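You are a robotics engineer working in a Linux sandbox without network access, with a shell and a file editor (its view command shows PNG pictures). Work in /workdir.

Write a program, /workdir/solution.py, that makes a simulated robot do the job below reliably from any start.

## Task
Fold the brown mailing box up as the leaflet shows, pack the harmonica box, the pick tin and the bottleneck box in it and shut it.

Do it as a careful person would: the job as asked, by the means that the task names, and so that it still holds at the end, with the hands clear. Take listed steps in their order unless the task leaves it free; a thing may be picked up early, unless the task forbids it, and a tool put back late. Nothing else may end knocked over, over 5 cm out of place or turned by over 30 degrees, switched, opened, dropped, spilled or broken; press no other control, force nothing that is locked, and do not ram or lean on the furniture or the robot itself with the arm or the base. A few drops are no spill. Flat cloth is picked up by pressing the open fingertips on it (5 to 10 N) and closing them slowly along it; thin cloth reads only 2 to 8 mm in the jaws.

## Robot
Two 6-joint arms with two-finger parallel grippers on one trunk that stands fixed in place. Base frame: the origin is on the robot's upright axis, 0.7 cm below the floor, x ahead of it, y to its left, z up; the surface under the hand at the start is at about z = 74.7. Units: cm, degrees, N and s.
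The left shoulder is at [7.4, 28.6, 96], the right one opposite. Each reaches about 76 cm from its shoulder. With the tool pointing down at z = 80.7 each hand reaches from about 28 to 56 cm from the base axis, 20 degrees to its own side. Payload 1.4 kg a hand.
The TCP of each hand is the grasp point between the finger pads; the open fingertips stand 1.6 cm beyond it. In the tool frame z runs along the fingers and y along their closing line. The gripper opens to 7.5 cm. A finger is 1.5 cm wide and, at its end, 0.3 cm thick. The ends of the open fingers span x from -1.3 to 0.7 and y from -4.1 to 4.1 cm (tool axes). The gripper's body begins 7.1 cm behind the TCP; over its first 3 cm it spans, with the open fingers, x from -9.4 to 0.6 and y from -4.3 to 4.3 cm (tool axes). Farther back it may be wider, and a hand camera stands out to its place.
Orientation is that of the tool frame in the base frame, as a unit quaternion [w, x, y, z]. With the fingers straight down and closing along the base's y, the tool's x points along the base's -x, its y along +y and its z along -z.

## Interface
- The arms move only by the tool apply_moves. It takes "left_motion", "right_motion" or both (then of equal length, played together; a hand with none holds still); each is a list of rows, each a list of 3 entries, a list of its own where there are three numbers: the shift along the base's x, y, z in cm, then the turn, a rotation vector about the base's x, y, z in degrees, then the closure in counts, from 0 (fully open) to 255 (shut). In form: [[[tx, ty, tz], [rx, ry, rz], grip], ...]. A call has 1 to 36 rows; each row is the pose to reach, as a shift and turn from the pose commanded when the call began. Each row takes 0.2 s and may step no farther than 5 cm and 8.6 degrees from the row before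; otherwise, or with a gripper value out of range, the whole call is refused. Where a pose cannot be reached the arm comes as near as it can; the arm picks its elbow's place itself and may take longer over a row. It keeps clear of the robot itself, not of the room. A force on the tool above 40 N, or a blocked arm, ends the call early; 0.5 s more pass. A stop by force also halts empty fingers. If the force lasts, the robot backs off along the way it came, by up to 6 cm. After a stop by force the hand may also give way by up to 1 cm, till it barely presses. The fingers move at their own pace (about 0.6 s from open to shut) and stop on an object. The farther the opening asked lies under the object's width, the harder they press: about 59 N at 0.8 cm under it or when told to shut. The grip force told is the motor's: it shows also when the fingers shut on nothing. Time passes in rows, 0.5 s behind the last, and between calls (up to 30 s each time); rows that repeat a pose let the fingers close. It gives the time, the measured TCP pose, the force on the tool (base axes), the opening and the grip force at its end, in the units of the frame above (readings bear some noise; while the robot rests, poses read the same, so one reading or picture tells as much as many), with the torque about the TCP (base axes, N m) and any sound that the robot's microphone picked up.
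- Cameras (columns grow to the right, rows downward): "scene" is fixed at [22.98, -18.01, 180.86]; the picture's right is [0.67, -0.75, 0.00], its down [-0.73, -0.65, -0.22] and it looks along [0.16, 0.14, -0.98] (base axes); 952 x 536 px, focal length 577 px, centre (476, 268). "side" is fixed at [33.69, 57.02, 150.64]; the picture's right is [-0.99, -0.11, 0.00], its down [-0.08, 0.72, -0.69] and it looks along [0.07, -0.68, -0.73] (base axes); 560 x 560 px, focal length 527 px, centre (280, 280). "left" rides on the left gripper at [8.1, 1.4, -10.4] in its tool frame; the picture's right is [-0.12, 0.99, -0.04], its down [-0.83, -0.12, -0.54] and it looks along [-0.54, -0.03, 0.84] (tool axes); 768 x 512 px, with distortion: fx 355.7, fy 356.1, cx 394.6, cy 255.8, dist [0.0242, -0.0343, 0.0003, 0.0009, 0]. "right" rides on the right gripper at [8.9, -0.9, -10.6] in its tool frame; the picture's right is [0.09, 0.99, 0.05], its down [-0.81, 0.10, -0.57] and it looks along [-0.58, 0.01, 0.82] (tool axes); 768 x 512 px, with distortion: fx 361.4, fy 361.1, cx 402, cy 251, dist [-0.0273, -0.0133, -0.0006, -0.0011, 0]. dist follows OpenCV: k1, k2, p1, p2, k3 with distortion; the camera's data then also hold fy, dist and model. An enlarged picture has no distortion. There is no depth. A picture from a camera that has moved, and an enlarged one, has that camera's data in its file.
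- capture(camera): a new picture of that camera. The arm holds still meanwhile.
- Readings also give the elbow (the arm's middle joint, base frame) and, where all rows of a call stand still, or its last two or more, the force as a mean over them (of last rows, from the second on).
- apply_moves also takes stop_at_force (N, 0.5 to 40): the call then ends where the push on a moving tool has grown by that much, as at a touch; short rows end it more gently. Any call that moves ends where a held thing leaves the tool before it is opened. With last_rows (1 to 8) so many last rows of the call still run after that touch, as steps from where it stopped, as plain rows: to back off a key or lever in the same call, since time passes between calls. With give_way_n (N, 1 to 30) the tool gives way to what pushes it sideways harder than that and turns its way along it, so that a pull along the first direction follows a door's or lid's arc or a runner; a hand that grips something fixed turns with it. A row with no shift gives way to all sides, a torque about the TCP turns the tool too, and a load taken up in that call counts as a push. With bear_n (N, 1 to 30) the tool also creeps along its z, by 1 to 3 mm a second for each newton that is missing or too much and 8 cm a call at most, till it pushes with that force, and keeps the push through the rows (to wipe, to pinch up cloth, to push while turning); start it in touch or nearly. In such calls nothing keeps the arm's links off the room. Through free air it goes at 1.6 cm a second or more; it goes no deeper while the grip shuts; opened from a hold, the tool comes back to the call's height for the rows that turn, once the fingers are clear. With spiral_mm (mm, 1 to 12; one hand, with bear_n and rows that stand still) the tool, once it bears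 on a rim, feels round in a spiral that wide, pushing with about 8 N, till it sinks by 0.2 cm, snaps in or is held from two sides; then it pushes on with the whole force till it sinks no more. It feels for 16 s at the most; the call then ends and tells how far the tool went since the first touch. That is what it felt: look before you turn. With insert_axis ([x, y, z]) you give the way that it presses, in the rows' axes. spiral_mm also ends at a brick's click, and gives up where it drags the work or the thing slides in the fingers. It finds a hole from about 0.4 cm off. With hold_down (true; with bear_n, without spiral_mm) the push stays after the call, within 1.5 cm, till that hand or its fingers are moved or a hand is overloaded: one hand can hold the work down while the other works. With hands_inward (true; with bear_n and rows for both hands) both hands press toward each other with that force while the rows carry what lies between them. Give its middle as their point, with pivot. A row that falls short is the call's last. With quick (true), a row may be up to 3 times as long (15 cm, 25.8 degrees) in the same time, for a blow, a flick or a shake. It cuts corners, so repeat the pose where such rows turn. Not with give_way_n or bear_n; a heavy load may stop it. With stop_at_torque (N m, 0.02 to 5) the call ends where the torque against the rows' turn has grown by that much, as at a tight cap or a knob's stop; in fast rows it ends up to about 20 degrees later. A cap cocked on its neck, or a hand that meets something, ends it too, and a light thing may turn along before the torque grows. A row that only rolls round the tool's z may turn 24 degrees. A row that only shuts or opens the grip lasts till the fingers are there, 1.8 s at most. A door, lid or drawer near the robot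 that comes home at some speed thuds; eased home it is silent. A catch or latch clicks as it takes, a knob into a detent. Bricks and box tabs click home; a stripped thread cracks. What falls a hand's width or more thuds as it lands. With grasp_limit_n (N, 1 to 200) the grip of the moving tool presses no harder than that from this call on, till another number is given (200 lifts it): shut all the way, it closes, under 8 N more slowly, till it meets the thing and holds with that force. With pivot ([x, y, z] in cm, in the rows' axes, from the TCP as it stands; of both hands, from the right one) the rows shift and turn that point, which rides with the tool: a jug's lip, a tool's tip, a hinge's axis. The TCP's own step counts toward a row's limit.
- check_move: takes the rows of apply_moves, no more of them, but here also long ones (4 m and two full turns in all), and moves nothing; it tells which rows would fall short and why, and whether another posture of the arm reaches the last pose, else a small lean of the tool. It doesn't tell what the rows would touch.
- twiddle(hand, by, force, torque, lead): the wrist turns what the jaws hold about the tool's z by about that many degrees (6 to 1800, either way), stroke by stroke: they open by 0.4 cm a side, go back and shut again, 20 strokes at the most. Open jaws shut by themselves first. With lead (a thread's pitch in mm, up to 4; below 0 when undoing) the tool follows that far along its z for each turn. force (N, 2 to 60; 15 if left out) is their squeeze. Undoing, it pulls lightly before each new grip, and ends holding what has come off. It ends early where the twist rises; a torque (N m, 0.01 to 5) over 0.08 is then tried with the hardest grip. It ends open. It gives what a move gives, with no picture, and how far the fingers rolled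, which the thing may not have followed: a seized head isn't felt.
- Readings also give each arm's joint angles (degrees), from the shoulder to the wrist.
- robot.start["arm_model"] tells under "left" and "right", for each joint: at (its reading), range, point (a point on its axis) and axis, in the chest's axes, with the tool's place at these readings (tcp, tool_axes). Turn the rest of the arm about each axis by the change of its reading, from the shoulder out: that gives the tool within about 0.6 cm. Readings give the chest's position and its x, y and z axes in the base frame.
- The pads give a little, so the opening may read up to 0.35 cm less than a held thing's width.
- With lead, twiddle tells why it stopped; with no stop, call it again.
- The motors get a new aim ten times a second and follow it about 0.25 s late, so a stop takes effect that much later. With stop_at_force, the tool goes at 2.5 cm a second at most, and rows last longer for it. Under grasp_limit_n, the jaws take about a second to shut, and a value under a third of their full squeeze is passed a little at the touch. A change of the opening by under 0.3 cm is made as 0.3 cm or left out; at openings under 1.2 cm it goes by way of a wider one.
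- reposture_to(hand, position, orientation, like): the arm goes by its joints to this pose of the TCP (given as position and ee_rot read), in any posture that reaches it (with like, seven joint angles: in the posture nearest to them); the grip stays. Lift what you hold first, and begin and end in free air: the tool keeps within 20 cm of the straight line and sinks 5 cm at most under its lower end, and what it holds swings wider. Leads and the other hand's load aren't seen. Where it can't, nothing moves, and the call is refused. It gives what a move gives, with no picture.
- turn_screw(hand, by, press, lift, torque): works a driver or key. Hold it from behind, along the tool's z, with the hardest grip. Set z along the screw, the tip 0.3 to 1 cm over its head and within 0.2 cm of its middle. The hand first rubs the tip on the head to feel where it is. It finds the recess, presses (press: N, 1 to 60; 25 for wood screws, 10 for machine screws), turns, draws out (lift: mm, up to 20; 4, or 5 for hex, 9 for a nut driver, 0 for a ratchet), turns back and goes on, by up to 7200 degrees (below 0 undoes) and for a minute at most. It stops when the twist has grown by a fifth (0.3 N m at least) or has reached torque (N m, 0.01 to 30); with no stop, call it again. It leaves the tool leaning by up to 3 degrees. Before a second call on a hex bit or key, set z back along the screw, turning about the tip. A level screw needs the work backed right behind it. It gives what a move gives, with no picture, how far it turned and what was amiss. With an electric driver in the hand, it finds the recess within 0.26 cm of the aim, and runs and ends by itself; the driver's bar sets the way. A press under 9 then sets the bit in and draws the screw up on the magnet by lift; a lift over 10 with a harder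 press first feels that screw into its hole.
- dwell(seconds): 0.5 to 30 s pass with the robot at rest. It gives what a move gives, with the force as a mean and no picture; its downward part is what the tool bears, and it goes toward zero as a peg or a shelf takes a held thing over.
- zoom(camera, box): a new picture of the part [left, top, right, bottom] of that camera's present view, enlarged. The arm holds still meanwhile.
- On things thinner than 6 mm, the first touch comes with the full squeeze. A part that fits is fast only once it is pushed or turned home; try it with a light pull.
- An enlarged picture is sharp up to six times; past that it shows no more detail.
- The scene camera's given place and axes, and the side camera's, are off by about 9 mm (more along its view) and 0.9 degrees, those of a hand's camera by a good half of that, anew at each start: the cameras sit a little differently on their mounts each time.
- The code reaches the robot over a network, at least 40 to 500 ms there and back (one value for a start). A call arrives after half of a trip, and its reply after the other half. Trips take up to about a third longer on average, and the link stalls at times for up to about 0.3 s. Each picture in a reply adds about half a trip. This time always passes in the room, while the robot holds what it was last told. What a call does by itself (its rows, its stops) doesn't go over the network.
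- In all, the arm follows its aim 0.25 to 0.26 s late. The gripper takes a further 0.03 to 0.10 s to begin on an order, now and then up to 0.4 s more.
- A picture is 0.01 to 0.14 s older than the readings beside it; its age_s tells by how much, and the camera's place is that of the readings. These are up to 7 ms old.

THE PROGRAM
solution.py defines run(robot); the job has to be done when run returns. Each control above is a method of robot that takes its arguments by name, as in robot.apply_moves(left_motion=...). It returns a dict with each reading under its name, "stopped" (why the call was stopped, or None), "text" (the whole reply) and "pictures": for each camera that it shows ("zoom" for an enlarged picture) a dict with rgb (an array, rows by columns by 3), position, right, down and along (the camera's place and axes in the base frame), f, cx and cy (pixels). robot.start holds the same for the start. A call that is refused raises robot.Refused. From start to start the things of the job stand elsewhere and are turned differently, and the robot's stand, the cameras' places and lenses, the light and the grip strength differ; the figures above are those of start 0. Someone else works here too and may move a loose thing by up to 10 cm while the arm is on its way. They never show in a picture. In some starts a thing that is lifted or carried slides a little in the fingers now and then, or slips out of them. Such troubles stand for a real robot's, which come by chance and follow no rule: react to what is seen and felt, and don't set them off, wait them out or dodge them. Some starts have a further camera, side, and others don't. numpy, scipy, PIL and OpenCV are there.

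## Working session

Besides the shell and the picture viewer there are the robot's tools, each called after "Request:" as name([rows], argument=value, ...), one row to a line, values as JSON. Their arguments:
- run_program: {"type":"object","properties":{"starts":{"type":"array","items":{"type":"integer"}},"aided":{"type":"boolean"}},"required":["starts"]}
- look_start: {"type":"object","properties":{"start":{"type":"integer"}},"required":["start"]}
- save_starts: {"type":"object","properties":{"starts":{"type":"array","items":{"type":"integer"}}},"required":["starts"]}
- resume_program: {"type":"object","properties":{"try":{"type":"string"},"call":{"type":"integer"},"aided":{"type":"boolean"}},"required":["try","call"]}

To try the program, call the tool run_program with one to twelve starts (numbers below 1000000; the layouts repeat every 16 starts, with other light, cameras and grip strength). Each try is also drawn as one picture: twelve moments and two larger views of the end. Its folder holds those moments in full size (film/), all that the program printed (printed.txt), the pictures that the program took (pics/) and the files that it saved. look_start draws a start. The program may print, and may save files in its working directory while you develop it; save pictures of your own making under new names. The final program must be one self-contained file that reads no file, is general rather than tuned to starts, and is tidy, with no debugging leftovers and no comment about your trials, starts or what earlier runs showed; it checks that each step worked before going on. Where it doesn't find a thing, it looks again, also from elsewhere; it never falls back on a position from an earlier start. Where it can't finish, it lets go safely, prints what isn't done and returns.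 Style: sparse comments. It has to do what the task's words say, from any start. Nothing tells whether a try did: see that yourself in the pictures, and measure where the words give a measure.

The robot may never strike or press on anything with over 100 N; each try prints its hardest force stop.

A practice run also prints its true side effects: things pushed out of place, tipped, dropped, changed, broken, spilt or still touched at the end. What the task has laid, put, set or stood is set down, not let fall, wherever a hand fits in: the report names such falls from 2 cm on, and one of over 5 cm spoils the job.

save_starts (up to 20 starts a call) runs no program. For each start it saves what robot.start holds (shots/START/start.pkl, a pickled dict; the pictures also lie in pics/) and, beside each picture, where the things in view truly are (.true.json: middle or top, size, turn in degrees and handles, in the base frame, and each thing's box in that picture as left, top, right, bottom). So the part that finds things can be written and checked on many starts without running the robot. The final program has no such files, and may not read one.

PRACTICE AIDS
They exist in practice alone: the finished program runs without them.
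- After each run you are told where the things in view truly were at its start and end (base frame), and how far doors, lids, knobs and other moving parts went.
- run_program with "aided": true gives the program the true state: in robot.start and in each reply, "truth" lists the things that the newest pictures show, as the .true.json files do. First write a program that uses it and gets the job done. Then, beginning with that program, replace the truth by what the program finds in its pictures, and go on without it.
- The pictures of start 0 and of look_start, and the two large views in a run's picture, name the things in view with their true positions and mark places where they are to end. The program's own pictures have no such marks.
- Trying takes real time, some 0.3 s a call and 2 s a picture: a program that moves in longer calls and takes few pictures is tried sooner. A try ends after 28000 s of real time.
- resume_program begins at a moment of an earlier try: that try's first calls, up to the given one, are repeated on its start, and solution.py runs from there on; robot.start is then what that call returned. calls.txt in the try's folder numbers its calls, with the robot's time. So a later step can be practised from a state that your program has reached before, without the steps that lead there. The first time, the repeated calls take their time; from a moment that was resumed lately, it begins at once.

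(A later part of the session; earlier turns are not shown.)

```bash
cd /workdir; pip list 2>/dev/null | head -50; which gcc g++ cc; cat > tmp/geo.py <<'EOF'
import json,glob,pickle,numpy as np,collections
A=collections.defaultdict(list)
for s in range(32):
    T={}
    for f in glob.glob(f'shots/{s}/pics/*.true.json'):
        for t in json.load(open(f))['things']:
            T[t['name']]=t
    if not T: continue
    b=T['brown mailing box']; c=np.array(b['centre']); a=np.radians(b['yaw'])
    d=pickle.load(open(f'shots/{s}/start.pkl','rb'))
    sc=d['pictures']['scene']
    print(s,b['centre'],b['size'],b['yaw'],list(d['pictures']),sc['position'],sc['f'],sc['rgb'].shape,d['left_position'],d['right_position'], T['harmonica box']['centre'],T['harmonica box']['size'])
    R=np.array([[np.cos(a),-np.sin(a),0],[np.sin(a),np.cos(a),0],[0,0,1]])
    for n,t in T.items():
        if 'pivot' in t:
            A[n+' pivot'].append(R.T@(t['pivot']-c)); A[n+' centre'].append(R.T@(t['centre']-c))
            if 'handles' in t: A[n+' handle'].append(R.T@(t['handles'][0]-c))
            A[n+' so'].append(t['shut_open']+[0])
for n in sorted(A): print(n,len(A[n]),np.mean(A[n],0).round(2),np.std(A[n],0).round(2))
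EOF
python3 tmp/geo.py
```

```text
0 [34.9, 9.4, 74.8] [17.3, 18.3, 0.3] 156.0 ['scene', 'right', 'left', 'side'] [ 22.98 -18.01 180.86] 577.3 (536, 952, 3) [27.06, 4.34, 95.94] [21.75, -51.04, 99.73] [46.2, -37.3, 76.8] [11.1, 3.5, 2.5]
1 [27.0, 15.4, 73.3] [17.3, 18.3, 0.3] 173.0 ['scene', 'right', 'left', 'side'] [ 25.76  -4.63 180.39] 505.6 (536, 952, 3) [39.23, 25.37, 94.27] [35.72, -48.15, 94.28] [60.0, 7.0, 75.3] [11.6, 3.7, 2.4]
2 [32.9, 20.6, 74.8] [17.3, 18.3, 0.3] -165.0 ['scene', 'right', 'left', 'side'] [ 48.46  10.95 176.48] 483.0 (536, 952, 3) [33.1, 21.85, 99.31] [26.62, -7.48, 101.95] [59.7, 8.8, 76.8] [10.7, 3.4, 2.7]
3 [27.4, 21.3, 73.4] [17.3, 18.3, 0.3] -179.0 ['scene', 'right', 'left', 'side'] [ 29.88 -29.66 174.66] 736.3 (536, 952, 3) [37.81, 27.5, 94.41] [28.86, -42.07, 98.1] [50.4, -8.1, 75.3] [11.6, 3.7, 2.3]
4 [43.3, 5.6, 73.6] [17.3, 18.3, 0.3] -5.0 ['scene', 'right', 'left', 'side'] [ 57.28 -19.03 212.96] 736.3 (536, 952, 3) [27.37, 1.27, 94.92] [30.2, -25.48, 102.1] [54.2, -22.6, 75.6] [11.5, 3.6, 2.6]
5 [45.8, 26.3, 73.3] [17.3, 18.3, 0.3] 28.0 ['scene', 'right', 'left', 'side'] [ 15.45  43.61 210.99] 718.8 (536, 952, 3) [32.99, 21.87, 94.51] [32.76, -6.84, 94.49] [64.6, 2.2, 75.2] [10.5, 3.3, 2.4]
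6 [41.5, 11.0, 75.0] [17.3, 18.3, 0.3] 147.0 ['scene', 'right', 'left', 'side'] [ 37.9  -35.97 179.48] 683.5 (536, 952, 3) [26.66, 6.56, 101.34] [23.27, -49.57, 100.43] [71.6, -26.1, 77.0] [11.5, 3.6, 2.4]
7 [36.7, 19.4, 73.7] [17.3, 18.3, 0.3] 170.0 ['scene', 'right', 'left', 'side'] [ 22.6  -16.73 175.91] 441.5 (536, 952, 3) [32.18, 23.06, 100.55] [28.65, -42.08, 98.39] [66.9, 11.5, 75.8] [11.5, 3.6, 2.6]
8 [30.0, 8.8, 73.8] [17.3, 18.3, 0.3] 169.0 ['scene', 'right', 'left', 'side'] [ 61.22  17.89 167.57] 653.7 (536, 952, 3) [26.46, 7.28, 101.69] [34.67, -19.21, 97.21] [55.1, -11.5, 75.9] [11.7, 3.7, 2.6]
9 [39.7, 15.1, 75.1] [17.3, 18.3, 0.3] -166.0 ['scene', 'right', 'left', 'side'] [ 31.41 -11.43 181.8 ] 618.7 (536, 952, 3) [32.35, 22.81, 101.2] [28.74, -41.76, 96.02] [67.7, 13.6, 77.0] [10.3, 3.2, 2.4]
10 [38.5, 14.1, 74.4] [17.3, 18.3, 0.3] 164.0 ['scene', 'right', 'left', 'side'] [ 42.42  12.68 176.7 ] 453.7 (536, 952, 3) [31.05, 12.12, 95.56] [29.07, -16.38, 100.1] [59.8, -23.0, 76.4] [11.5, 3.6, 2.4]
11 [25.0, 19.3, 74.4] [17.3, 18.3, 0.3] -179.0 ['scene', 'right', 'left', 'side'] [ 18.58   2.89 178.04] 383.7 (536, 952, 3) [29.37, 26.25, 101.18] [29.72, -40.36, 95.1] [56.7, 9.6, 76.5] [11.1, 3.5, 2.6]
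12 [48.3, 5.5, 73.2] [17.3, 18.3, 0.3] 9.0 ['scene', 'right', 'left', 'side'] [ 39.95  18.3  186.17] 483.9 (536, 952, 3) [27.04, 4.57, 98.73] [22.68, -50.03, 100.78] [74.6, -37.8, 75.2] [10.7, 3.4, 2.3]
13 [41.3, 11.0, 74.8] [17.3, 18.3, 0.3] 160.0 ['scene', 'right', 'left', 'side'] [ 39.97   2.39 184.19] 530.1 (536, 952, 3) [32.58, 8.28, 95.91] [24.95, -47.96, 98.43] [72.6, -12.1, 76.9] [11.1, 3.5, 2.6]
14 [41.0, 12.0, 74.0] [17.3, 18.3, 0.3] 137.0 ['scene', 'right', 'left', 'side'] [ 19.61 -19.13 174.95] 484.3 (536, 952, 3) [35.04, 18.21, 95.12] [26.95, -45.14, 101.7] [60.7, -0.9, 76.1] [10.3, 3.2, 2.6]
15 [28.7, 8.4, 74.3] [17.3, 18.3, 0.3] 176.0 ['scene', 'right', 'left', 'side'] [ 23.99  -6.39 172.24] 520.8 (536, 952, 3) [30.58, 13.84, 101.97] [29.37, -15.91, 102.3] [53.8, -2.1, 76.3] [11.2, 3.5, 2.5]
16 [34.9, 9.4, 74.8] [17.3, 18.3, 0.3] 156.0 ['scene', 'right', 'left', 'side'] [ 54.53  11.7  172.79] 505.1 (536, 952, 3) [27.36, 1.74, 95.97] [34.95, -23.84, 95.91] [46.2, -37.3, 76.8] [11.1, 3.5, 2.5]
17 [27.0, 15.4, 73.3] [17.3, 18.3, 0.3] 173.0 ['scene', 'right', 'left', 'side'] [ 28.23 -27.86 177.51] 702.4 (536, 952, 3) [29.56, 16.03, 99.17] [35.85, -47.86, 94.44] [60.0, 7.0, 75.3] [11.6, 3.7, 2.4]
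18 [32.9, 20.6, 74.8] [17.3, 18.3, 0.3] -165.0 ['scene', 'right', 'left', 'side'] [ 72.44   4.92 215.53] 736.3 (536, 952, 3) [28.55, 17.61, 102.53] [28.94, -41.64, 98.76] [59.7, 8.8, 76.8] [10.7, 3.4, 2.7]
19 [27.4, 21.3, 73.4] [17.3, 18.3, 0.3] -179.0 ['scene', 'right', 'left', 'side'] [ 28.87   5.23 172.57] 593.5 (536, 952, 3) [31.96, 23.5, 96.69] [32.52, -7.41, 94.48] [50.4, -8.1, 75.3] [11.6, 3.7, 2.3]
20 [43.3, 5.6, 73.6] [17.3, 18.3, 0.3] -5.0 ['scene', 'right', 'left', 'side'] [ 56.74  16.06 178.13] 463.1 (536, 952, 3) [32.51, 7.31, 94.92] [37.15, -26.61, 94.79] [54.2, -22.6, 75.6] [11.5, 3.6, 2.6]
21 [45.9, 26.3, 73.3] [17.3, 18.3, 0.3] 28.0 ['scene', 'right', 'left', 'side'] [ 80.32  28.98 189.37] 660.0 (536, 952, 3) [33.04, 21.44, 98.46] [36.65, -46.62, 94.26] [64.6, 2.1, 75.2] [10.5, 3.3, 2.4]
22 [41.5, 11.0, 75.0] [17.3, 18.3, 0.3] 147.0 ['scene', 'right', 'left', 'side'] [ 36.42 -19.09 176.72] 626.3 (536, 952, 3) [31.52, 10.76, 96.12] [31.28, -23.54, 96.1] [71.6, -26.1, 77.0] [11.5, 3.6, 2.4]
23 [36.7, 19.4, 73.7] [17.3, 18.3, 0.3] 170.0 ['scene', 'right', 'left', 'side'] [ 18.42   6.05 170.01] 555.1 (536, 952, 3) [38.49, 29.95, 94.82] [26.16, -7.57, 101.74] [66.9, 11.5, 75.8] [11.5, 3.6, 2.6]
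24 [30.0, 8.8, 73.8] [17.3, 18.3, 0.3] 169.0 ['scene', 'right', 'left', 'side'] [ 29.81   4.8  173.06] 388.3 (536, 952, 3) [26.84, 4.85, 94.98] [33.45, -20.99, 97.22] [55.1, -11.5, 75.9] [11.7, 3.7, 2.6]
25 [39.7, 15.1, 75.1] [17.3, 18.3, 0.3] -166.0 ['scene', 'right', 'left', 'side'] [ 31.23 -12.14 174.11] 579.9 (536, 952, 3) [30.76, 24.66, 96.15] [26.92, -4.92, 96.16] [67.7, 13.6, 77.0] [10.3, 3.2, 2.4]
26 [38.5, 14.1, 74.4] [17.3, 18.3, 0.3] 164.0 ['scene', 'right', 'left', 'side'] [ 35.69  -1.95 176.19] 514.7 (536, 952, 3) [25.56, 9.21, 101.2] [35.57, -17.03, 95.49] [59.8, -23.0, 76.4] [11.5, 3.6, 2.4]
27 [25.0, 19.3, 74.4] [17.3, 18.3, 0.3] -179.0 ['scene', 'right', 'left', 'side'] [ 28.33 -20.79 176.61] 718.2 (536, 952, 3) [29.85, 25.78, 102.72] [29.74, -40.19, 95.08] [56.7, 9.6, 76.5] [11.1, 3.5, 2.6]
28 [48.3, 5.5, 73.2] [17.3, 18.3, 0.3] 9.0 ['scene', 'right', 'left', 'side'] [ 27.09  17.22 220.49] 598.1 (536, 952, 3) [32.73, 6.45, 94.47] [22.68, -50.0, 101.22] [74.6, -37.8, 75.2] [10.7, 3.4, 2.3]
29 [41.3, 11.0, 74.8] [17.3, 18.3, 0.3] 160.0 ['scene', 'right', 'left', 'side'] [ 35.97  -2.31 183.99] 512.7 (536, 952, 3) [26.43, 7.62, 101.71] [25.01, -47.98, 98.43] [72.6, -12.1, 76.9] [11.1, 3.5, 2.6]
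30 [41.0, 12.0, 74.0] [17.3, 18.3, 0.3] 137.0 ['scene', 'right', 'left', 'side'] [ 16.18  -6.18 175.85] 582.3 (536, 952, 3) [35.55, 17.44, 95.13] [31.23, -12.03, 97.12] [60.7, -1.0, 76.1] [10.3, 3.2, 2.6]
31 [28.7, 8.4, 74.3] [17.3, 18.3, 0.3] 176.0 ['scene', 'right', 'left', 'side'] [ 18.66  -5.47 171.31] 523.1 (536, 952, 3) [30.32, 14.46, 100.49] [29.69, -15.35, 100.02] [53.8, -2.1, 76.3] [11.2, 3.5, 2.5]
brown mailing box back wall centre 30 [ 0.   11.73  0.  ] [0.08 0.04 0.  ]
brown mailing box back wall pivot 30 [-0.01  9.18  0.  ] [0.06 0.04 0.  ]
brown mailing box back wall so 30 [90.  0.  0.] [0. 0. 0.]
brown mailing box front wall centre 31 [-1.000e-02 -1.172e+01  0.000e+00] [0.07 0.03 0.  ]
brown mailing box front wall pivot 31 [-0.01 -9.15  0.  ] [0.07 0.04 0.  ]
brown mailing box front wall so 31 [90.  0.  0.] [0. 0. 0.]
brown mailing box inner wall centre 22 [-1.000e-02 -1.745e+01  0.000e+00] [0.1  0.03 0.  ]
brown mailing box inner wall handle 22 [-1.000e-02 -1.916e+01  0.000e+00] [0.12 0.04 0.  ]
brown mailing box inner wall pivot 22 [ -0.02 -14.92   0.  ] [0.09 0.03 0.  ]
brown mailing box inner wall so 22 [90.  0.  0.] [0. 0. 0.]
brown mailing box left back ear centre 26 [-11.19  11.69   0.  ] [0.09 0.08 0.  ]
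brown mailing box left back ear handle 26 [-10.17  13.88   0.  ] [0.09 0.08 0.  ]
brown mailing box left back ear pivot 26 [-11.28   8.83   0.  ] [0.06 0.06 0.  ]
brown mailing box left back ear so 26 [90.  0.  0.] [0. 0. 0.]
brown mailing box left front ear centre 21 [-11.21 -11.74   0.  ] [0.06 0.06 0.  ]
brown mailing box left front ear handle 21 [-10.19 -14.01   0.  ] [0.09 0.05 0.  ]
brown mailing box left front ear pivot 21 [-11.28  -8.82   0.  ] [0.07 0.06 0.  ]
brown mailing box left front ear so 21 [90.  0.  0.] [0. 0. 0.]
brown mailing box left lid wing centre 17 [-10.19  23.27   0.  ] [0.13 0.08 0.  ]
brown mailing box left lid wing handle 17 [-11.7   24.43   0.  ] [0.14 0.07 0.  ]
brown mailing box left lid wing pivot 17 [-8.19 22.95  0.  ] [0.13 0.05 0.  ]
brown mailing box left lid wing so 17 [90.  0.  0.] [0. 0. 0.]
brown mailing box left side centre 30 [-1.122e+01  1.000e-02  0.000e+00] [0.03 0.07 0.  ]
brown mailing box left side pivot 30 [-8.65  0.    0.  ] [0.05 0.04 0.  ]
brown mailing box left side so 30 [90.  0.  0.] [0. 0. 0.]
brown mailing box lid centre 22 [1.000e-02 2.292e+01 0.000e+00] [0.14 0.05 0.  ]
brown mailing box lid flap centre 15 [ 0.04 33.65  0.  ] [0.2  0.03 0.  ]
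brown mailing box lid flap handle 15 [ 0.05 35.06  0.  ] [0.2  0.04 0.  ]
brown mailing box lid flap pivot 15 [3.000e-02 3.157e+01 0.000e+00] [0.17 0.02 0.  ]
brown mailing box lid flap so 15 [90.  0.  0.] [0. 0. 0.]
brown mailing box lid pivot 22 [1.000e-02 1.425e+01 0.000e+00] [0.09 0.04 0.  ]
brown mailing box lid so 22 [90.  0.  0.] [0. 0. 0.]
brown mailing box right back ear centre 16 [11.23 11.62  0.  ] [0.08 0.07 0.  ]
brown mailing box right back ear handle 16 [10.82 13.82  0.  ] [0.08 0.08 0.  ]
brown mailing box right back ear pivot 16 [11.28  8.75  0.  ] [0.06 0.08 0.  ]
brown mailing box right back ear so 16 [90.  0.  0.] [0. 0. 0.]
brown mailing box right front ear centre 24 [ 11.18 -11.78   0.  ] [0.07 0.08 0.  ]
brown mailing box right front ear handle 24 [ 10.74 -14.03   0.  ] [0.09 0.08 0.  ]
brown mailing box right front ear pivot 24 [11.24 -8.84  0.  ] [0.07 0.08 0.  ]
brown mailing box right front ear so 24 [90.  0.  0.] [0. 0. 0.]
brown mailing box right lid wing centre 15 [10.26 23.23  0.  ] [0.12 0.07 0.  ]
brown mailing box right lid wing handle 15 [11.76 24.41  0.  ] [0.15 0.07 0.  ]
brown mailing box right lid wing pivot 15 [ 8.25 22.9   0.  ] [0.14 0.06 0.  ]
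brown mailing box right lid wing so 15 [90.  0.  0.] [0. 0. 0.]
brown mailing box right side centre 29 [11.2  -0.02  0.  ] [0.04 0.09 0.  ]
brown mailing box right side pivot 29 [ 8.64 -0.01  0.  ] [0.04 0.06 0.  ]
brown mailing box right side so 29 [90.  0.  0.] [0. 0. 0.]
brown mailing box wall top centre 25 [  0.   -14.61   0.  ] [0.09 0.04 0.  ]
brown mailing box wall top pivot 25 [ 1.000e-02 -1.425e+01  0.000e+00] [0.08 0.04 0.  ]
brown mailing box wall top so 25 [90.  0.  0.] [0. 0. 0.]which: no gcc in (/usr/local/sbin:/usr/local/bin:/usr/sbin:/usr/bin:/sbin:/bin)
which: no g++ in (/usr/local/sbin:/usr/local/bin:/usr/sbin:/usr/bin:/sbin:/bin)
which: no cc in (/usr/local/sbin:/usr/local/bin:/usr/sbin:/usr/bin:/sbin:/bin)
```

```bash
cd /workdir; cat > solution.py <<'EOF'
import numpy as np, json, cv2, time, pickle
def run(robot):
    t=time.time()
    def show(r):
        nonlocal t
        print('real',round(time.time()-t,2)); t=time.time()
        print(r['text']); print({k:(type(v).__name__) for k,v in r.items()}); print(type(r), type(r['pictures']), list(r['pictures']))
        print('real',round(time.time()-t,2)); t=time.time()
    r=robot.apply_moves(left_motion=[[[0,3*i,0],[0,0,0],255] for i in range(1,8)])
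    show(r)
    r=robot.apply_moves(left_motion=[[[0,0,i],[0,0,0],255] for i in range(1,4)])
    show(r)
    r=robot.check_move(left_motion=[[[10*i,0,i],[0,0,0],255] for i in range(1,6)])
    show(r)
    r=robot.capture(camera='left'); show(r)
    print({k:v for k,v in r['pictures']['left'].items() if k!='rgb'})
    for b in [[270,220,560,430],[270,225,400,330],[270,290,400,380],[360,260,480,340],[350,330,470,410],[440,295,560,375],[430,350,550,430]]:
        r=robot.zoom(camera='scene',box=b); show(r)
    r=robot.zoom(camera='left',box=[300,180,460,290]); show(r)
    print({k:v for k,v in r['pictures']['zoom'].items() if k!='rgb'})
    r=robot.dwell(seconds=1); show(r)
    r=robot.apply_moves(left_motion=[[[0,0,-i],[0,0,0],255] for i in range(1,28)],stop_at_force=10)
    show(r)
    r=robot.apply_moves(left_motion=[[[0,0,0],[0,0,0],255] for i in range(1,8)],bear_n=8,hold_down=True)
    show(r)
    r=robot.apply_moves(left_motion=[[[0,0,i],[0,0,0],255] for i in range(1,6)])
    show(r)
EOF
```

```text
(no output)
```

Request:
run_program(starts=[1], aided=true)

```text
start 1: the program ran to its end; ended at 20 s after 16 calls; force stops 0; side effects: none; picture: runs/004_start1/film.png
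truly, at the start (base frame, cm): brown mailing box middle [27.0, 15.4, 73.3], turned 173.0 degrees; harmonica box middle [60.0, 7.0, 75.3], turned 164.0 degrees; brown mailing box inside top [27.0, 15.2, 73.5], turned 173.0 degrees; pick tin middle [57.8, -3.5, 75.2], turned -91.0 degrees; bottleneck box middle [52.2, -9.3, 75.6], turned 9.0 degrees; teal band t-shirt middle [32.1, -49.1, 76.3], its own corners (two of the hem, then the upper outer ends) [[24.3, -50.4, 73.3], [31.4, -48.8, 73.3], [38.2, -58.3, 73.3], [25.8, -42.1, 73.3]], the middle of its top edge [40.7, -50.3, 73.7], 20% lying open; brown mailing box left front ear middle [39.6, 25.6, 73.3], turned to -0.0 degrees (shut 90.0, open 0.0); brown mailing box front wall middle [28.5, 27.0, 73.3], turned to -0.0 degrees (shut 90.0, open 0.0); brown mailing box wall top middle [28.9, 29.9, 73.3], turned to -0.0 degrees (shut 90.0, open 0.0); brown mailing box left side middle [38.2, 13.9, 73.3], turned to 0.0 degrees (shut 90.0, open 0.0); brown mailing box inner wall middle [29.3, 32.7, 73.3], turned to 0.0 degrees (shut 90.0, open 0.0); brown mailing box right front ear middle [17.4, 28.4, 73.3], turned to -0.0 degrees (shut 90.0, open 0.0); folded teal t-shirt middle [59.8, -53.5, 76.1]; folded teal t-shirt middle [59.2, -52.8, 74.1]; brown mailing box left back ear middle [36.7, 2.4, 73.3], turned to 0.0 degrees (shut 90.0, open 0.0); brown mailing box right side middle [15.9, 16.8, 73.3], turned to 0.0 degrees (shut 90.0, open 0.0)
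truly, at the end (base frame, cm): brown mailing box middle [27.0, 15.4, 73.3], turned 173.0 degrees; harmonica box middle [60.0, 7.0, 75.3], turned 164.0 degrees; brown mailing box inside top [27.0, 15.2, 73.5], turned 173.0 degrees; pick tin middle [57.8, -3.5, 75.2], turned -91.0 degrees; bottleneck box middle [52.2, -9.3, 75.6], turned 9.0 degrees; brown mailing box inner wall middle [29.3, 32.7, 73.3], turned to 0.0 degrees (shut 90.0, open 0.0); teal band t-shirt middle [32.1, -49.1, 76.3], its own corners (two of the hem, then the upper outer ends) [[24.3, -50.4, 73.3], [31.4, -48.8, 73.3], [38.2, -58.3, 73.3], [25.8, -42.1, 73.3]], the middle of its top edge [40.7, -50.3, 73.7], 20% lying open; brown mailing box wall top middle [28.9, 29.9, 73.3], turned to -0.0 degrees (shut 90.0, open 0.0); brown mailing box left front ear middle [39.6, 25.6, 73.3], turned to -0.0 degrees (shut 90.0, open 0.0); brown mailing box front wall middle [28.5, 27.0, 73.3], turned to -0.0 degrees (shut 90.0, open 0.0); brown mailing box right front ear middle [17.4, 28.4, 73.3], turned to -0.0 degrees (shut 90.0, open 0.0); folded teal t-shirt middle [59.8, -53.5, 76.1]; folded teal t-shirt middle [59.2, -52.8, 74.1]; brown mailing box left side middle [38.2, 13.9, 73.3], turned to 0.0 degrees (shut 90.0, open 0.0); brown mailing box right side middle [15.9, 16.8, 73.3], turned to 0.0 degrees (shut 90.0, open 0.0); brown mailing box lid flap middle [22.8, -18.0, 73.3], turned to 0.0 degrees (shut 90.0, open 0.0)
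truly, parts that move: brown mailing box left front ear turns from 90 (shut) to 0 (open) degrees: -0 at the start, -0 to -0 on the way, -0 at the end; brown mailing box front wall turns from 90 (shut) to 0 (open) degrees: -0 at the start, -0 to -0 on the way, -0 at the end; brown mailing box wall top turns from 90 (shut) to 0 (open) degrees: -0 at the start, -0 to -0 on the way, -0 at the end; brown mailing box left side turns from 90 (shut) to 0 (open) degrees: 0 at the start, 0 to 0 on the way, 0 at the end; brown mailing box inner wall turns from 90 (shut) to 0 (open) degrees: 0 at the start, 0 to 0 on the way, 0 at the end; brown mailing box right front ear turns from 90 (shut) to 0 (open) degrees: -0 at the start, -0 to -0 on the way, -0 at the end; brown mailing box left back ear turns from 90 (shut) to 0 (open) degrees: 0 at the start, 0 to 0 on the way, 0 at the end; brown mailing box right side turns from 90 (shut) to 0 (open) degrees: 0 at the start, 0 to 0 on the way, 0 at the end
ght_grip_width: 7.5
right_grip_force: 0.0
right_joint angles: [-27.4, 25.2, 0.0, 82.1, 72.1, 91.3, -27.4]
right_elbow: [17.82, -36.09, 119.92]
left joints allow a turn about the tool's z of: [90.0, -150.0]
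chest position: [-0.02, -0.0, 96.03]
chest axes: [[1.0, 0.0, 0.0001], [0.0, 1.0, 0.0001], [-0.0001, -0.0001, 1.0]]
{'stopped': 'NoneType', 'text': 'str', 't': 'float', 'left_position': 'list', 'left_ee_rot': 'list', 'left_contact_force': 'list', 'left_mean force': 'list', 'left_still pressing with': 'int', 'left_moment': 'list', 'left_grip_width': 'float', 'left_grip_force': 'float', 'left_joint angles': 'list', 'left_elbow': 'list', 'right_position': 'list', 'right_ee_rot': 'list', 'right_contact_force': 'list', 'right_mean force': 'list', 'right_moment': 'list', 'right_grip_width': 'float', 'right_grip_force': 'float', 'right_joint angles': 'list', 'right_elbow': 'list', "left joints allow a turn about the tool's z of": 'list', 'chest position': 'list', 'chest axes': 'list', 'truth': 'list', 'pictures': 'dict'}
<class 'dict'> <class 'dict'> []
real 0.0
real 1.34
t: 20.4
left_position: [39.14, 46.5, 77.6]
left_ee_rot: [0.004, 0.0, 1.0, -0.004]
left_contact_force: [5.0, 1.1, -2.3]
left_moment: [0.05, 0.01, -0.02]
left_grip_width: 0.0
left_grip_force: 44.7
left_joint angles: [-24.0, 42.4, 0.0, 94.6, 42.7, 89.5, -24.0]
left_elbow: [24.09, 37.99, 115.5]
right_position: [35.74, -48.13, 94.28]
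right_ee_rot: [-0.001, 0.001, 1.0, -0.012]
right_contact_force: [-0.2, -0.2, -0.9]
right_moment: [0.06, 0.01, 0.0]
right_grip_width: 7.5
right_grip_force: 0.0
right_joint angles: [-27.4, 25.2, 0.0, 82.1, 72.1, 91.3, -27.4]
right_elbow: [17.82, -36.09, 119.92]
left joints allow a turn about the tool's z of: [90.0, -150.0]
chest position: [-0.01, 0.01, 96.03]
chest axes: [[1.0, 0.0, 0.0], [0.0, 1.0, 0.0], [0.0, 0.0, 1.0]]
{'stopped': 'NoneType', 'text': 'str', 't': 'float', 'left_position': 'list', 'left_ee_rot': 'list', 'left_contact_force': 'list', 'left_moment': 'list', 'left_grip_width': 'float', 'left_grip_force': 'float', 'left_joint angles': 'list', 'left_elbow': 'list', 'right_position': 'list', 'right_ee_rot': 'list', 'right_contact_force': 'list', 'right_moment': 'list', 'right_grip_width': 'float', 'right_grip_force': 'float', 'right_joint angles': 'list', 'right_elbow': 'list', "left joints allow a turn about the tool's z of": 'list', 'chest position': 'list', 'chest axes': 'list', 'truth': 'list', 'pictures': 'dict'}
<class 'dict'> <class 'dict'> []
real 0.0
```

```bash
cd /workdir; grep -v -e '^right_' -e '^chest' -e "^{'stopped" -e '^real 0.0$' -e elbow -e grip_ runs/004_start1/printed.txt | cut -c1-400; ls runs/004_start1/pics; python3 -c "
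import cv2,numpy as np,glob
fs=sorted(glob.glob('runs/004_start1/pics/*zoom.png'))
l=[cv2.imread(f) for f in sorted(glob.glob('runs/004_start1/pics/*left.png'))]
cv2.imwrite('tmp/z0.png',np.hstack([l[-1],cv2.imread(fs[-1])]))
"
```

```text
real 1.57
t: 2.0
left_position: [39.26, 46.63, 94.39]
left_ee_rot: [0.012, -0.001, 1.0, 0.0]
left_contact_force: [-2.2, -1.3, 0.1]
left_moment: [0.05, 0.0, 0.05]
left_joint angles: [-24.1, 30.6, 0.0, 73.6, 74.5, 89.5, -24.0]
left joints allow a turn about the tool's z of: [90.0, -150.0]
<class 'dict'> <class 'dict'> []
real 0.92
t: 3.2
left_position: [39.2, 46.6, 97.31]
left_ee_rot: [0.01, -0.001, 1.0, -0.001]
left_contact_force: [-2.3, -0.7, -0.7]
left_moment: [0.03, 0.01, 0.02]
left_joint angles: [-24.1, 31.0, 0.0, 66.4, 81.6, 89.5, -24.0]
left joints allow a turn about the tool's z of: [90.0, -150.0]
<class 'dict'> <class 'dict'> []
real 0.18
left hand would fall short: row 1, 2, 3, 4, 5 (row 1: joint 4 at its end (1 is at the shoulder); short by 6.8 cm and 0.0 degrees; no clear posture reaches the last pose from here)
<class 'dict'> <class 'dict'> []
real 0.91
taken
<class 'dict'> <class 'dict'> ['left']
{'position': array([ 30.58,  47.87, 107.43]), 'right': array([0.0939, 0.9955, 0.0176]), 'down': array([ 0.8147, -0.087 ,  0.5734]), 'along': array([ 0.5724, -0.0394, -0.8191]), 'f': 261.7, 'cx': 383.8, 'cy': 255.1, 'fy': 260.4, 'dist': array([0.0167, 0.0056, 0.0015, 0.0005, 0.    ]), 'model': 'radial', 'age_s': 0.046}
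real 0.7
2.55 times; it has an f, cx and cy of its own
<class 'dict'> <class 'dict'> ['zoom']
real 0.69
5.10 times; it has an f, cx and cy of its own
<class 'dict'> <class 'dict'> ['zoom']
real 0.64
5.96 times; it has an f, cx and cy of its own
<class 'dict'> <class 'dict'> ['zoom']
real 0.61
6.70 times; it has an f, cx and cy of its own
<class 'dict'> <class 'dict'> ['zoom']
real 0.61
6.70 times; it has an f, cx and cy of its own
<class 'dict'> <class 'dict'> ['zoom']
real 0.64
6.70 times; it has an f, cx and cy of its own
<class 'dict'> <class 'dict'> ['zoom']
real 0.66
6.70 times; it has an f, cx and cy of its own
<class 'dict'> <class 'dict'> ['zoom']
real 0.74
4.63 times; it has an f, cx and cy of its own
<class 'dict'> <class 'dict'> ['zoom']
{'position': array([ 30.58,  47.87, 107.42]), 'right': array([0.0939, 0.9955, 0.0177]), 'down': array([ 0.8146, -0.087 ,  0.5735]), 'along': array([ 0.5725, -0.0394, -0.819 ]), 'f': 1212.6, 'cx': 401.6, 'cy': 349.4, 'age_s': 0.047}
real 1.17
t: 6.3
left_position: [39.22, 46.6, 97.31]
left_ee_rot: [0.011, -0.001, 1.0, 0.0]
left_contact_force: [-1.3, -1.3, -0.7]
left_mean force: [-1.98, -0.95, -0.76]
left_moment: [0.04, -0.03, 0.04]
left_joint angles: [-24.1, 31.0, 0.0, 66.4, 81.6, 89.5, -24.0]
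<class 'dict'> <class 'dict'> []
real 7.88
t: 16.8
left_position: [39.11, 46.48, 74.69]
left_ee_rot: [0.006, 0.0, 1.0, -0.003]
left_contact_force: [-3.7, -1.0, 3.9]
left_moment: [-0.02, 0.0, -0.01]
left_joint angles: [-24.0, 45.9, 0.0, 96.2, 37.5, 89.4, -24.0]
left joints allow a turn about the tool's z of: [90.0, -150.0]
stopped in row 25 (left hand): the force on the tool changed by as much as was asked; the commanded pose now lies on the row's line, as far along as the tool got
<class 'dict'> <class 'dict'> []
real 2.04
t: 18.8
left_position: [39.12, 46.53, 74.53]
left_ee_rot: [0.006, 0.001, 1.0, -0.003]
left_contact_force: [-4.0, -2.2, 8.1]
left_mean force: [-4.5, -1.85, 7.38]
left_still pressing with: 8
left_moment: [0.03, -0.1, 0.0]
left_joint angles: [-24.0, 46.1, 0.0, 96.1, 37.3, 89.5, -24.0]
left joints allow a turn about the tool's z of: [90.0, -150.0]
<class 'dict'> <class 'dict'> []
real 1.34
t: 20.4
left_position: [39.14, 46.5, 77.6]
left_ee_rot: [0.004, 0.0, 1.0, -0.004]
left_contact_force: [5.0, 1.1, -2.3]
left_moment: [0.05, 0.01, -0.02]
left_joint angles: [-24.0, 42.4, 0.0, 94.6, 42.7, 89.5, -24.0]
left joints allow a turn about the tool's z of: [90.0, -150.0]
<class 'dict'> <class 'dict'> []
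000_left.json
000_left.png
000_right.json
000_right.png
000_scene.json
000_scene.png
000_side.json
000_side.png
004_left.json
004_left.png
005_zoom.json
005_zoom.png
006_zoom.json
006_zoom.png
007_zoom.json
007_zoom.png
008_zoom.json
008_zoom.png
009_zoom.json
009_zoom.png
010_zoom.json
010_zoom.png
011_zoom.json
011_zoom.png
012_zoom.json
012_zoom.png
```

View /workdir/tmp/z0.png

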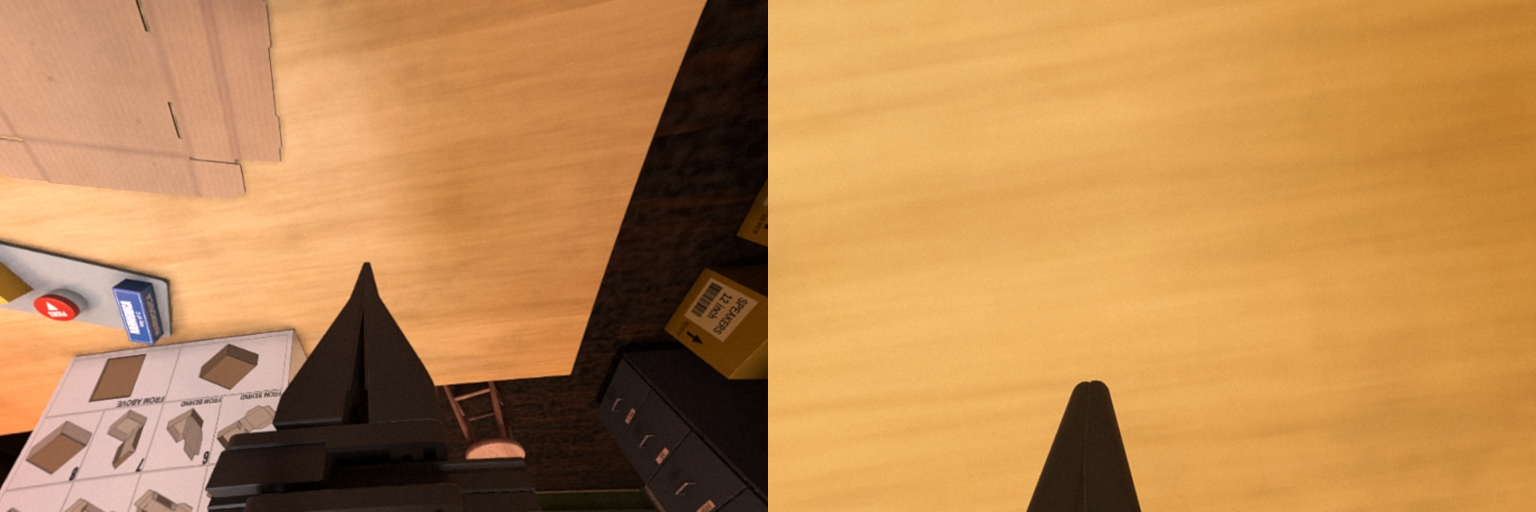

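```bash
mkdir -p /workdir/src /workdir/exp; cd /workdir; cat > src/devlib.py <<'EOF'
import numpy as np, cv2, pickle, time, json, re
from scipy.spatial.transform import Rotation as Rot

EX, EY, EZ = np.eye(3)
TIP = np.array([0.3, 0.0, 1.6])
def V(*a): return np.array(a, float)
def unit(v): return np.asarray(v, float) / np.linalg.norm(v)
def rot(axis, deg): return Rot.from_rotvec(unit(axis) * np.radians(deg)).as_matrix()
def rotvec(R): return np.degrees(Rot.from_matrix(R).as_rotvec())
def from_rotvec(v): return Rot.from_rotvec(np.radians(v)).as_matrix()
def quat(q): return Rot.from_quat([q[1], q[2], q[3], q[0]]).as_matrix()
def sind(a): return np.sin(np.radians(a))
def cosd(a): return np.cos(np.radians(a))
def frame(z, x):
    z = unit(z); x = unit(np.asarray(x, float) - z * np.dot(x, z))
    return np.column_stack([x, np.cross(z, x), z])

def joints(side, tcp, R):
    w = tcp - R @ V(4.4, 0, 16.67) - V(6, 30 * side, 96)
    head = np.arctan2(w[1], w[0])
    r = V(np.cos(head), np.sin(head), 0); n = np.cross(EZ, r)
    z = R[:, 2]
    d = unit(z - n * (z @ n))
    k = w - 7.4 * d - 2 * r
    kr, kz = k @ r, k[2]
    L = np.hypot(kr, kz)
    c = np.clip((L * L - 26.4 ** 2 - 25.23 ** 2) / (2 * 26.4 * 25.23), -1, 1)
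    e = np.arccos(c)
    q2 = np.degrees(np.arctan2(kr, kz) - np.arctan2(25.23 * np.sin(e), 26.4 + 25.23 * c))
    q3 = np.degrees(e) + 13.76
    q4 = np.degrees(np.arctan2(d @ r, d[2])) % 360 - q2 - q3
    q5 = np.degrees(np.arcsin(z @ n))
    x0 = np.cross(n, d)
    q6 = np.degrees(np.arctan2(np.cross(x0, R[:, 0]) @ z, x0 @ R[:, 0]))
    return V(np.degrees(head), q2, q3, q4, q5, q6), L

class Arm:
    def __init__(s, name, r):
        s.name = name; s.side = 1 if name == 'left' else -1
        s.read(r); s.cp, s.cR = s.p.copy(), s.R.copy()
        s.grip = int(np.clip(round(255 * (1 - s.width / 7.5)), 0, 255))
    def read(s, r):
        n = s.name
        s.p = V(*r[n + '_position']); s.R = quat(r[n + '_ee_rot']); s.F = V(*r[n + '_contact_force'])
        s.width = r[n + '_grip_width']; s.q = r[n + '_joint angles']
    @property
    def tip(s): return s.p + s.R @ TIP
    @property
    def ctip(s): return s.cp + s.cR @ TIP

class Rig:
    def __init__(s, robot):
        s.robot = robot; s.L = Arm('left', robot.start); s.R = Arm('right', robot.start)
        s.truth = {}; s.n = 0; s.shots = []; s.take(robot.start); s.scene = robot.start['pictures'].get('scene')
    def take(s, r):
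        if 'left_position' in r: s.L.read(r); s.R.read(r); s.t = r['t']
        for t in r.get('truth') or []: s.truth[t['name'].replace('brown mailing box', '').strip() or 'base'] = t
        for k in r:
            if 'sound' in k or 'heard' in k: print('   SOUND', k, r[k])
        s.last = r
        return r
    def call(s, name, **kw):
        s.n += 1
        return s.take(getattr(s.robot, name)(**kw))
    def move(s, paths, step=3.0, turn=7.0, hold=0, **kw):
        arms = list(paths); n = max(len(p) for p in paths.values())
        cur = {a: (a.ctip, a.cR, a.grip) for a in arms}; rows = {a: [] for a in arms}
        for i in range(n):
            nxt = {}
            for a in arms:
                w = paths[a][min(i, len(paths[a]) - 1)]
                w = tuple(w) + (None,) * (3 - len(w))
                nxt[a] = tuple(c if v is None else v for v, c in zip(w, cur[a]))
            m = 1
            for a in arms:
                m = max(m, np.linalg.norm(nxt[a][0] - cur[a][0]) / step, np.linalg.norm(rotvec(nxt[a][1] @ cur[a][1].T)) / turn)
            m = int(np.ceil(m - 1e-6))
            for a in arms:
                rv = rotvec(nxt[a][1] @ cur[a][1].T)
                for j in range(1, m + 1):
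                    R = from_rotvec(rv * j / m) @ cur[a][1]
                    rows[a].append((cur[a][0] + (nxt[a][0] - cur[a][0]) * j / m - R @ TIP, R, nxt[a][2]))
            cur = nxt
        for a in arms: rows[a] += [rows[a][-1]] * hold
        N = len(rows[arms[0]])
        for i in range(0, N, 36):
            arg = {a.name + '_motion': [[(p - a.cp).tolist(), rotvec(R @ a.cR.T).tolist(), int(g)] for p, R, g in rows[a][i:i + 36]] for a in arms}
            r = s.call('apply_moves', **arg, **kw)
            extra = [l for l in r['text'].split('\n') if not re.match(r'(t:|left_|right_|chest|left joints|right joints)', l)]
            if extra and 'as was asked' not in extra[0]: print('   [%d]' % s.n, extra)
            for a in arms:
                seg = [(a.cp, a.cR, a.grip)] + rows[a][i:i + 36]
                a.cp, a.cR, a.grip = seg[-1]
                if r['stopped']:
                    mm = re.search(r'row (\d+)', r['text'].split('stopped')[-1]); k = int(mm.group(1)) if mm else len(seg) - 1
                    k = min(k, len(seg) - 1)
                    d = seg[k][0] - seg[k - 1][0]
                    u = (a.p - seg[k - 1][0]) @ d / (d @ d) if d @ d > 1e-8 else 1
                    a.cp, a.cR, a.grip = seg[k - 1][0] + u * d, seg[k][1], seg[k][2]
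            if r['stopped']: break
        return r
    def go(s, a, p=None, R=None, g=None, **kw): return s.move({a: [(p, R, g)]}, **kw)
    def shot(s, cam, tag='', box=None):
        r = s.call('capture', camera=cam) if box is None else s.call('zoom', camera=cam, box=[int(v) for v in box])
        pic = r['pictures'][cam if box is None else 'zoom']
        if cam == 'scene' and box is None: s.scene = pic
        s.shots.append(dict(n=s.n, cam=cam, tag=tag, truth=dict(s.truth), L=(s.L.p, s.L.R, s.L.q, s.L.width), R=(s.R.p, s.R.R, s.R.q, s.R.width)))
        pickle.dump(s.shots, open('shots.pkl', 'wb'))
        return pic
    def look(s, p, size=25, cam='scene', tag=''):
        if not hasattr(s, 'cams'): s.cams = {}
        if cam not in s.cams: s.cams[cam] = s.robot.start['pictures'].get(cam) or s.shot(cam)
        c = s.cams[cam]; d = p - c['position']; z = d @ c['along']
        u, v = c['cx'] + c['f'] * (d @ c['right']) / z, c['cy'] + c['f'] * (d @ c['down']) / z
        h = c['f'] * size / z / 2; H, W = c['rgb'].shape[:2]
        u = np.clip(u, h, W - h); v = np.clip(v, h, H - h)
        return s.shot(cam, tag, [max(0, u - h), max(0, v - h), min(W, u + h), min(H, v + h)])
    def boxpose(s):
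        b = s.truth['base']; return V(b['centre'][0], b['centre'][1], b['foot_top_z'][0]), rot(EZ, b['yaw'])
    def state(s, tag=''):
        ab = {'left side': 'LS', 'right side': 'RS', 'left front ear': 'LFE', 'right front ear': 'RFE', 'left back ear': 'LBE', 'right back ear': 'RBE', 'front wall': 'FW', 'wall top': 'WT', 'inner wall': 'IW', 'back wall': 'BW', 'lid': 'LID', 'left lid wing': 'LW', 'right lid wing': 'RW', 'lid flap': 'FL'}
        b = s.truth['base']
        print('[%d] t=%.0f %s' % (s.n, s.t, tag), b['centre'], b['yaw'], b['tilt'], ' '.join('%s=%.0f' % (v, s.truth[k]['now']) for k, v in ab.items() if k in s.truth and abs(s.truth[k]['now']) > 0.4),
              '| L', s.L.tip.round(1), s.L.F.round(0), 'R', s.R.tip.round(1), s.R.F.round(0))
np.set_printoptions(suppress=True, precision=2, linewidth=200)
EOF
cat > mk.sh <<'EOF'
#!/bin/bash
cat src/devlib.py "$@" > solution.py; python3 -m py_compile solution.py
EOF
chmod +x mk.sh
cat > exp/e1.py <<'EOF'
def run(robot):
    g=Rig(robot); L,R=g.L,g.R
    D=frame(-EZ,-EX)
    for a in (L,R): print(joints(a.side,a.p,a.R),a.q)
    g.move({L:[(V(28,30,97),D,255),(V(16,62,97),D,255)],R:[(V(28,-40,97),D,255)]},step=4.5)
    c,B=g.boxpose()
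    g.look(c+B@V(0,7,0),50,tag='all')
    for x in (-7,7):
        for y in (-14,-3,11,20,30):
            g.look(c+B@V(x,y,0),17,tag='part')
    # look at the left gripper from the scene camera, held level
    g.go(L,V(30,35,95),D,step=4.5)
    p=V(55,5,100)
    z=unit(V(1,-0.5,0))
    for x,gr in ((-EZ,255),(-EZ,0),(np.cross(EZ,z),0),(np.cross(EZ,z),255)):
        g.go(L,p,frame(z,x),gr,step=4.5,hold=4)
        g.look(p-5*z,20,tag='grip'); g.look(p-12*z,36,tag='grip2'); g.look(p-12*z,36,'side',tag='grip3')
        print(L.p,L.R,joints(1,L.p,L.R),L.q)
EOF
./mk.sh exp/e1.py
```

```text
(no output)
```

Request:
run_program(starts=[4], aided=true)

```text
start 4: the program ran to its end; ended at 30 s after 29 calls; force stops 0; side effects: none; picture: runs/005_start4/film.png
truly, at the start (base frame, cm): brown mailing box middle [43.3, 5.6, 73.6], turned -5.0 degrees; harmonica box middle [54.2, -22.6, 75.6], turned -37.0 degrees; brown mailing box inside top [43.3, 5.8, 73.8], turned -5.0 degrees; pick tin middle [53.0, -32.1, 75.4], turned 121.0 degrees; bottleneck box middle [48.2, -37.4, 75.8], turned 154.0 degrees; brown mailing box left side middle [32.1, 6.5, 73.6], turned to 0.0 degrees (shut 90.0, open 0.0); brown mailing box left front ear middle [31.1, -5.2, 73.6], turned to -0.0 degrees (shut 90.0, open 0.0); brown mailing box front wall middle [42.3, -6.1, 73.6], turned to -0.0 degrees (shut 90.0, open 0.0); brown mailing box left back ear middle [33.1, 18.2, 73.6], turned to 0.0 degrees (shut 90.0, open 0.0); brown mailing box wall top middle [42.1, -8.9, 73.6], turned to -0.0 degrees (shut 90.0, open 0.0); brown mailing box inner wall middle [41.8, -11.8, 73.6], turned to -0.0 degrees (shut 90.0, open 0.0); brown mailing box back wall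 middle [44.2, 17.3, 73.6], turned to -0.0 degrees (shut 90.0, open 0.0); brown mailing box right side middle [54.4, 4.7, 73.6], turned to 0.0 degrees (shut 90.0, open 0.0); brown mailing box right front ear middle [53.5, -7.0, 73.6], turned to -0.0 degrees (shut 90.0, open 0.0); brown mailing box left lid wing middle [35.0, 29.6, 73.6], turned to 0.0 degrees (shut 90.0, open 0.0); order board middle [53.0, -30.1, 73.9], turned -13.0 degrees
truly, at the end (base frame, cm): brown mailing box middle [43.3, 5.6, 73.6], turned -5.0 degrees; harmonica box middle [54.2, -22.6, 75.6], turned -37.0 degrees; brown mailing box inside top [43.3, 5.8, 73.8], turned -5.0 degrees; pick tin middle [53.0, -32.1, 75.4], turned 121.0 degrees; bottleneck box middle [48.2, -37.4, 75.8], turned 154.0 degrees; brown mailing box right side middle [54.4, 4.7, 73.6], turned to 0.0 degrees (shut 90.0, open 0.0); teal band t-shirt middle [25.5, -53.4, 76.6], its own corners (two of the hem, then the upper outer ends) [[17.6, -53.0, 73.6], [24.9, -52.9, 73.6], [29.4, -63.7, 73.6], [20.9, -45.1, 73.6]], the middle of its top edge [33.6, -56.5, 74.0], 20% lying open; brown mailing box right back ear middle [55.4, 16.3, 73.6], turned to 0.0 degrees (shut 90.0, open 0.0); brown mailing box right front ear middle [53.5, -7.0, 73.6], turned to -0.0 degrees (shut 90.0, open 0.0); brown mailing box back wall middle [44.2, 17.3, 73.6], turned to -0.0 degrees (shut 90.0, open 0.0); brown mailing box front wall middle [42.3, -6.1, 73.6], turned to -0.0 degrees (shut 90.0, open 0.0); brown mailing box wall top middle [42.1, -8.9, 73.6], turned to -0.0 degrees (shut 90.0, open 0.0); box leaflet middle [81.1, -2.3, 86.7], turned -91.0 degrees; brown mailing box inner wall middle [41.8, -11.8, 73.6], turned to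 -0.0 degrees (shut 90.0, open 0.0); brown mailing box left side middle [32.1, 6.5, 73.6], turned to 0.0 degrees (shut 90.0, open 0.0); brown mailing box right lid wing middle [55.3, 28.0, 73.6], turned to 0.0 degrees (shut 90.0, open 0.0)
truly, parts that move: brown mailing box left side turns from 90 (shut) to 0 (open) degrees: 0 at the start, 0 to 0 on the way, 0 at the end; brown mailing box left front ear turns from 90 (shut) to 0 (open) degrees: -0 at the start, -0 to -0 on the way, -0 at the end; brown mailing box front wall turns from 90 (shut) to 0 (open) degrees: -0 at the start, -0 to -0 on the way, -0 at the end; brown mailing box left back ear turns from 90 (shut) to 0 (open) degrees: 0 at the start, 0 to 0 on the way, 0 at the end; brown mailing box wall top turns from 90 (shut) to 0 (open) degrees: -0 at the start, -0 to -0 on the way, -0 at the end; brown mailing box inner wall turns from 90 (shut) to 0 (open) degrees: -0 at the start, -0 to -0 on the way, -0 at the end; brown mailing box back wall turns from 90 (shut) to 0 (open) degrees: -0 at the start, -0 to -0 on the way, -0 at the end; brown mailing box right side turns from 90 (shut) to 0 (open) degrees: 0 at the start, 0 to 0 on the way, 0 at the end
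(array([-48.28,  25.09,  80.66,  73.78,   0.35, -48.05]), np.float64(43.084068106470745)) [48.3, 25.1, 0.0, 80.8, 73.7, 90.4, 48.1]
(array([ 8.73,  4.01, 90.95, 84.63,  0.4 ,  8.85]), np.float64(40.36070793326582)) [8.7, 4.1, 0.0, 91.0, 84.6, 89.6, 8.8]
[ 53.4    5.88 100.21] [[-0.    0.45  0.89]
 [-0.    0.89 -0.45]
 [-1.   -0.   -0.  ]] (array([-27.12,  17.71, 126.88, -54.49,   0.54,  -0.27]), np.float64(28.46898407983765)) [27.1, 17.8, 0.0, 126.8, -54.4, 90.6, 0.3]
[ 53.42   5.82 100.29] [[-0.    0.45  0.89]
 [-0.    0.89 -0.45]
 [-1.   -0.   -0.  ]] (array([-27.21,  17.69, 126.72, -54.35,   0.65,  -0.1 ]), np.float64(28.528198166026908)) [27.2, 17.8, 0.0, 126.6, -54.3, 90.7, 0.1]
[ 53.52   5.49 100.24] [[ 0.45 -0.    0.89]
 [ 0.89  0.01 -0.45]
 [-0.    1.    0.01]] (array([-34.3 ,  26.37, 128.07, -64.75,   7.48,  89.76]), np.float64(28.01958194844932)) [34.3, 26.4, 0.0, 128.0, -64.7, 97.5, -89.8]
[ 53.53   5.5  100.  ] [[ 0.45 -0.    0.89]
 [ 0.89  0.   -0.45]
 [ 0.    1.    0.  ]] (array([-34.28,  26.71, 128.13, -64.96,   7.46,  90.04]), np.float64(27.995499953172505)) [34.3, 26.8, 0.0, 128.0, -64.9, 97.5, -90.0]
```

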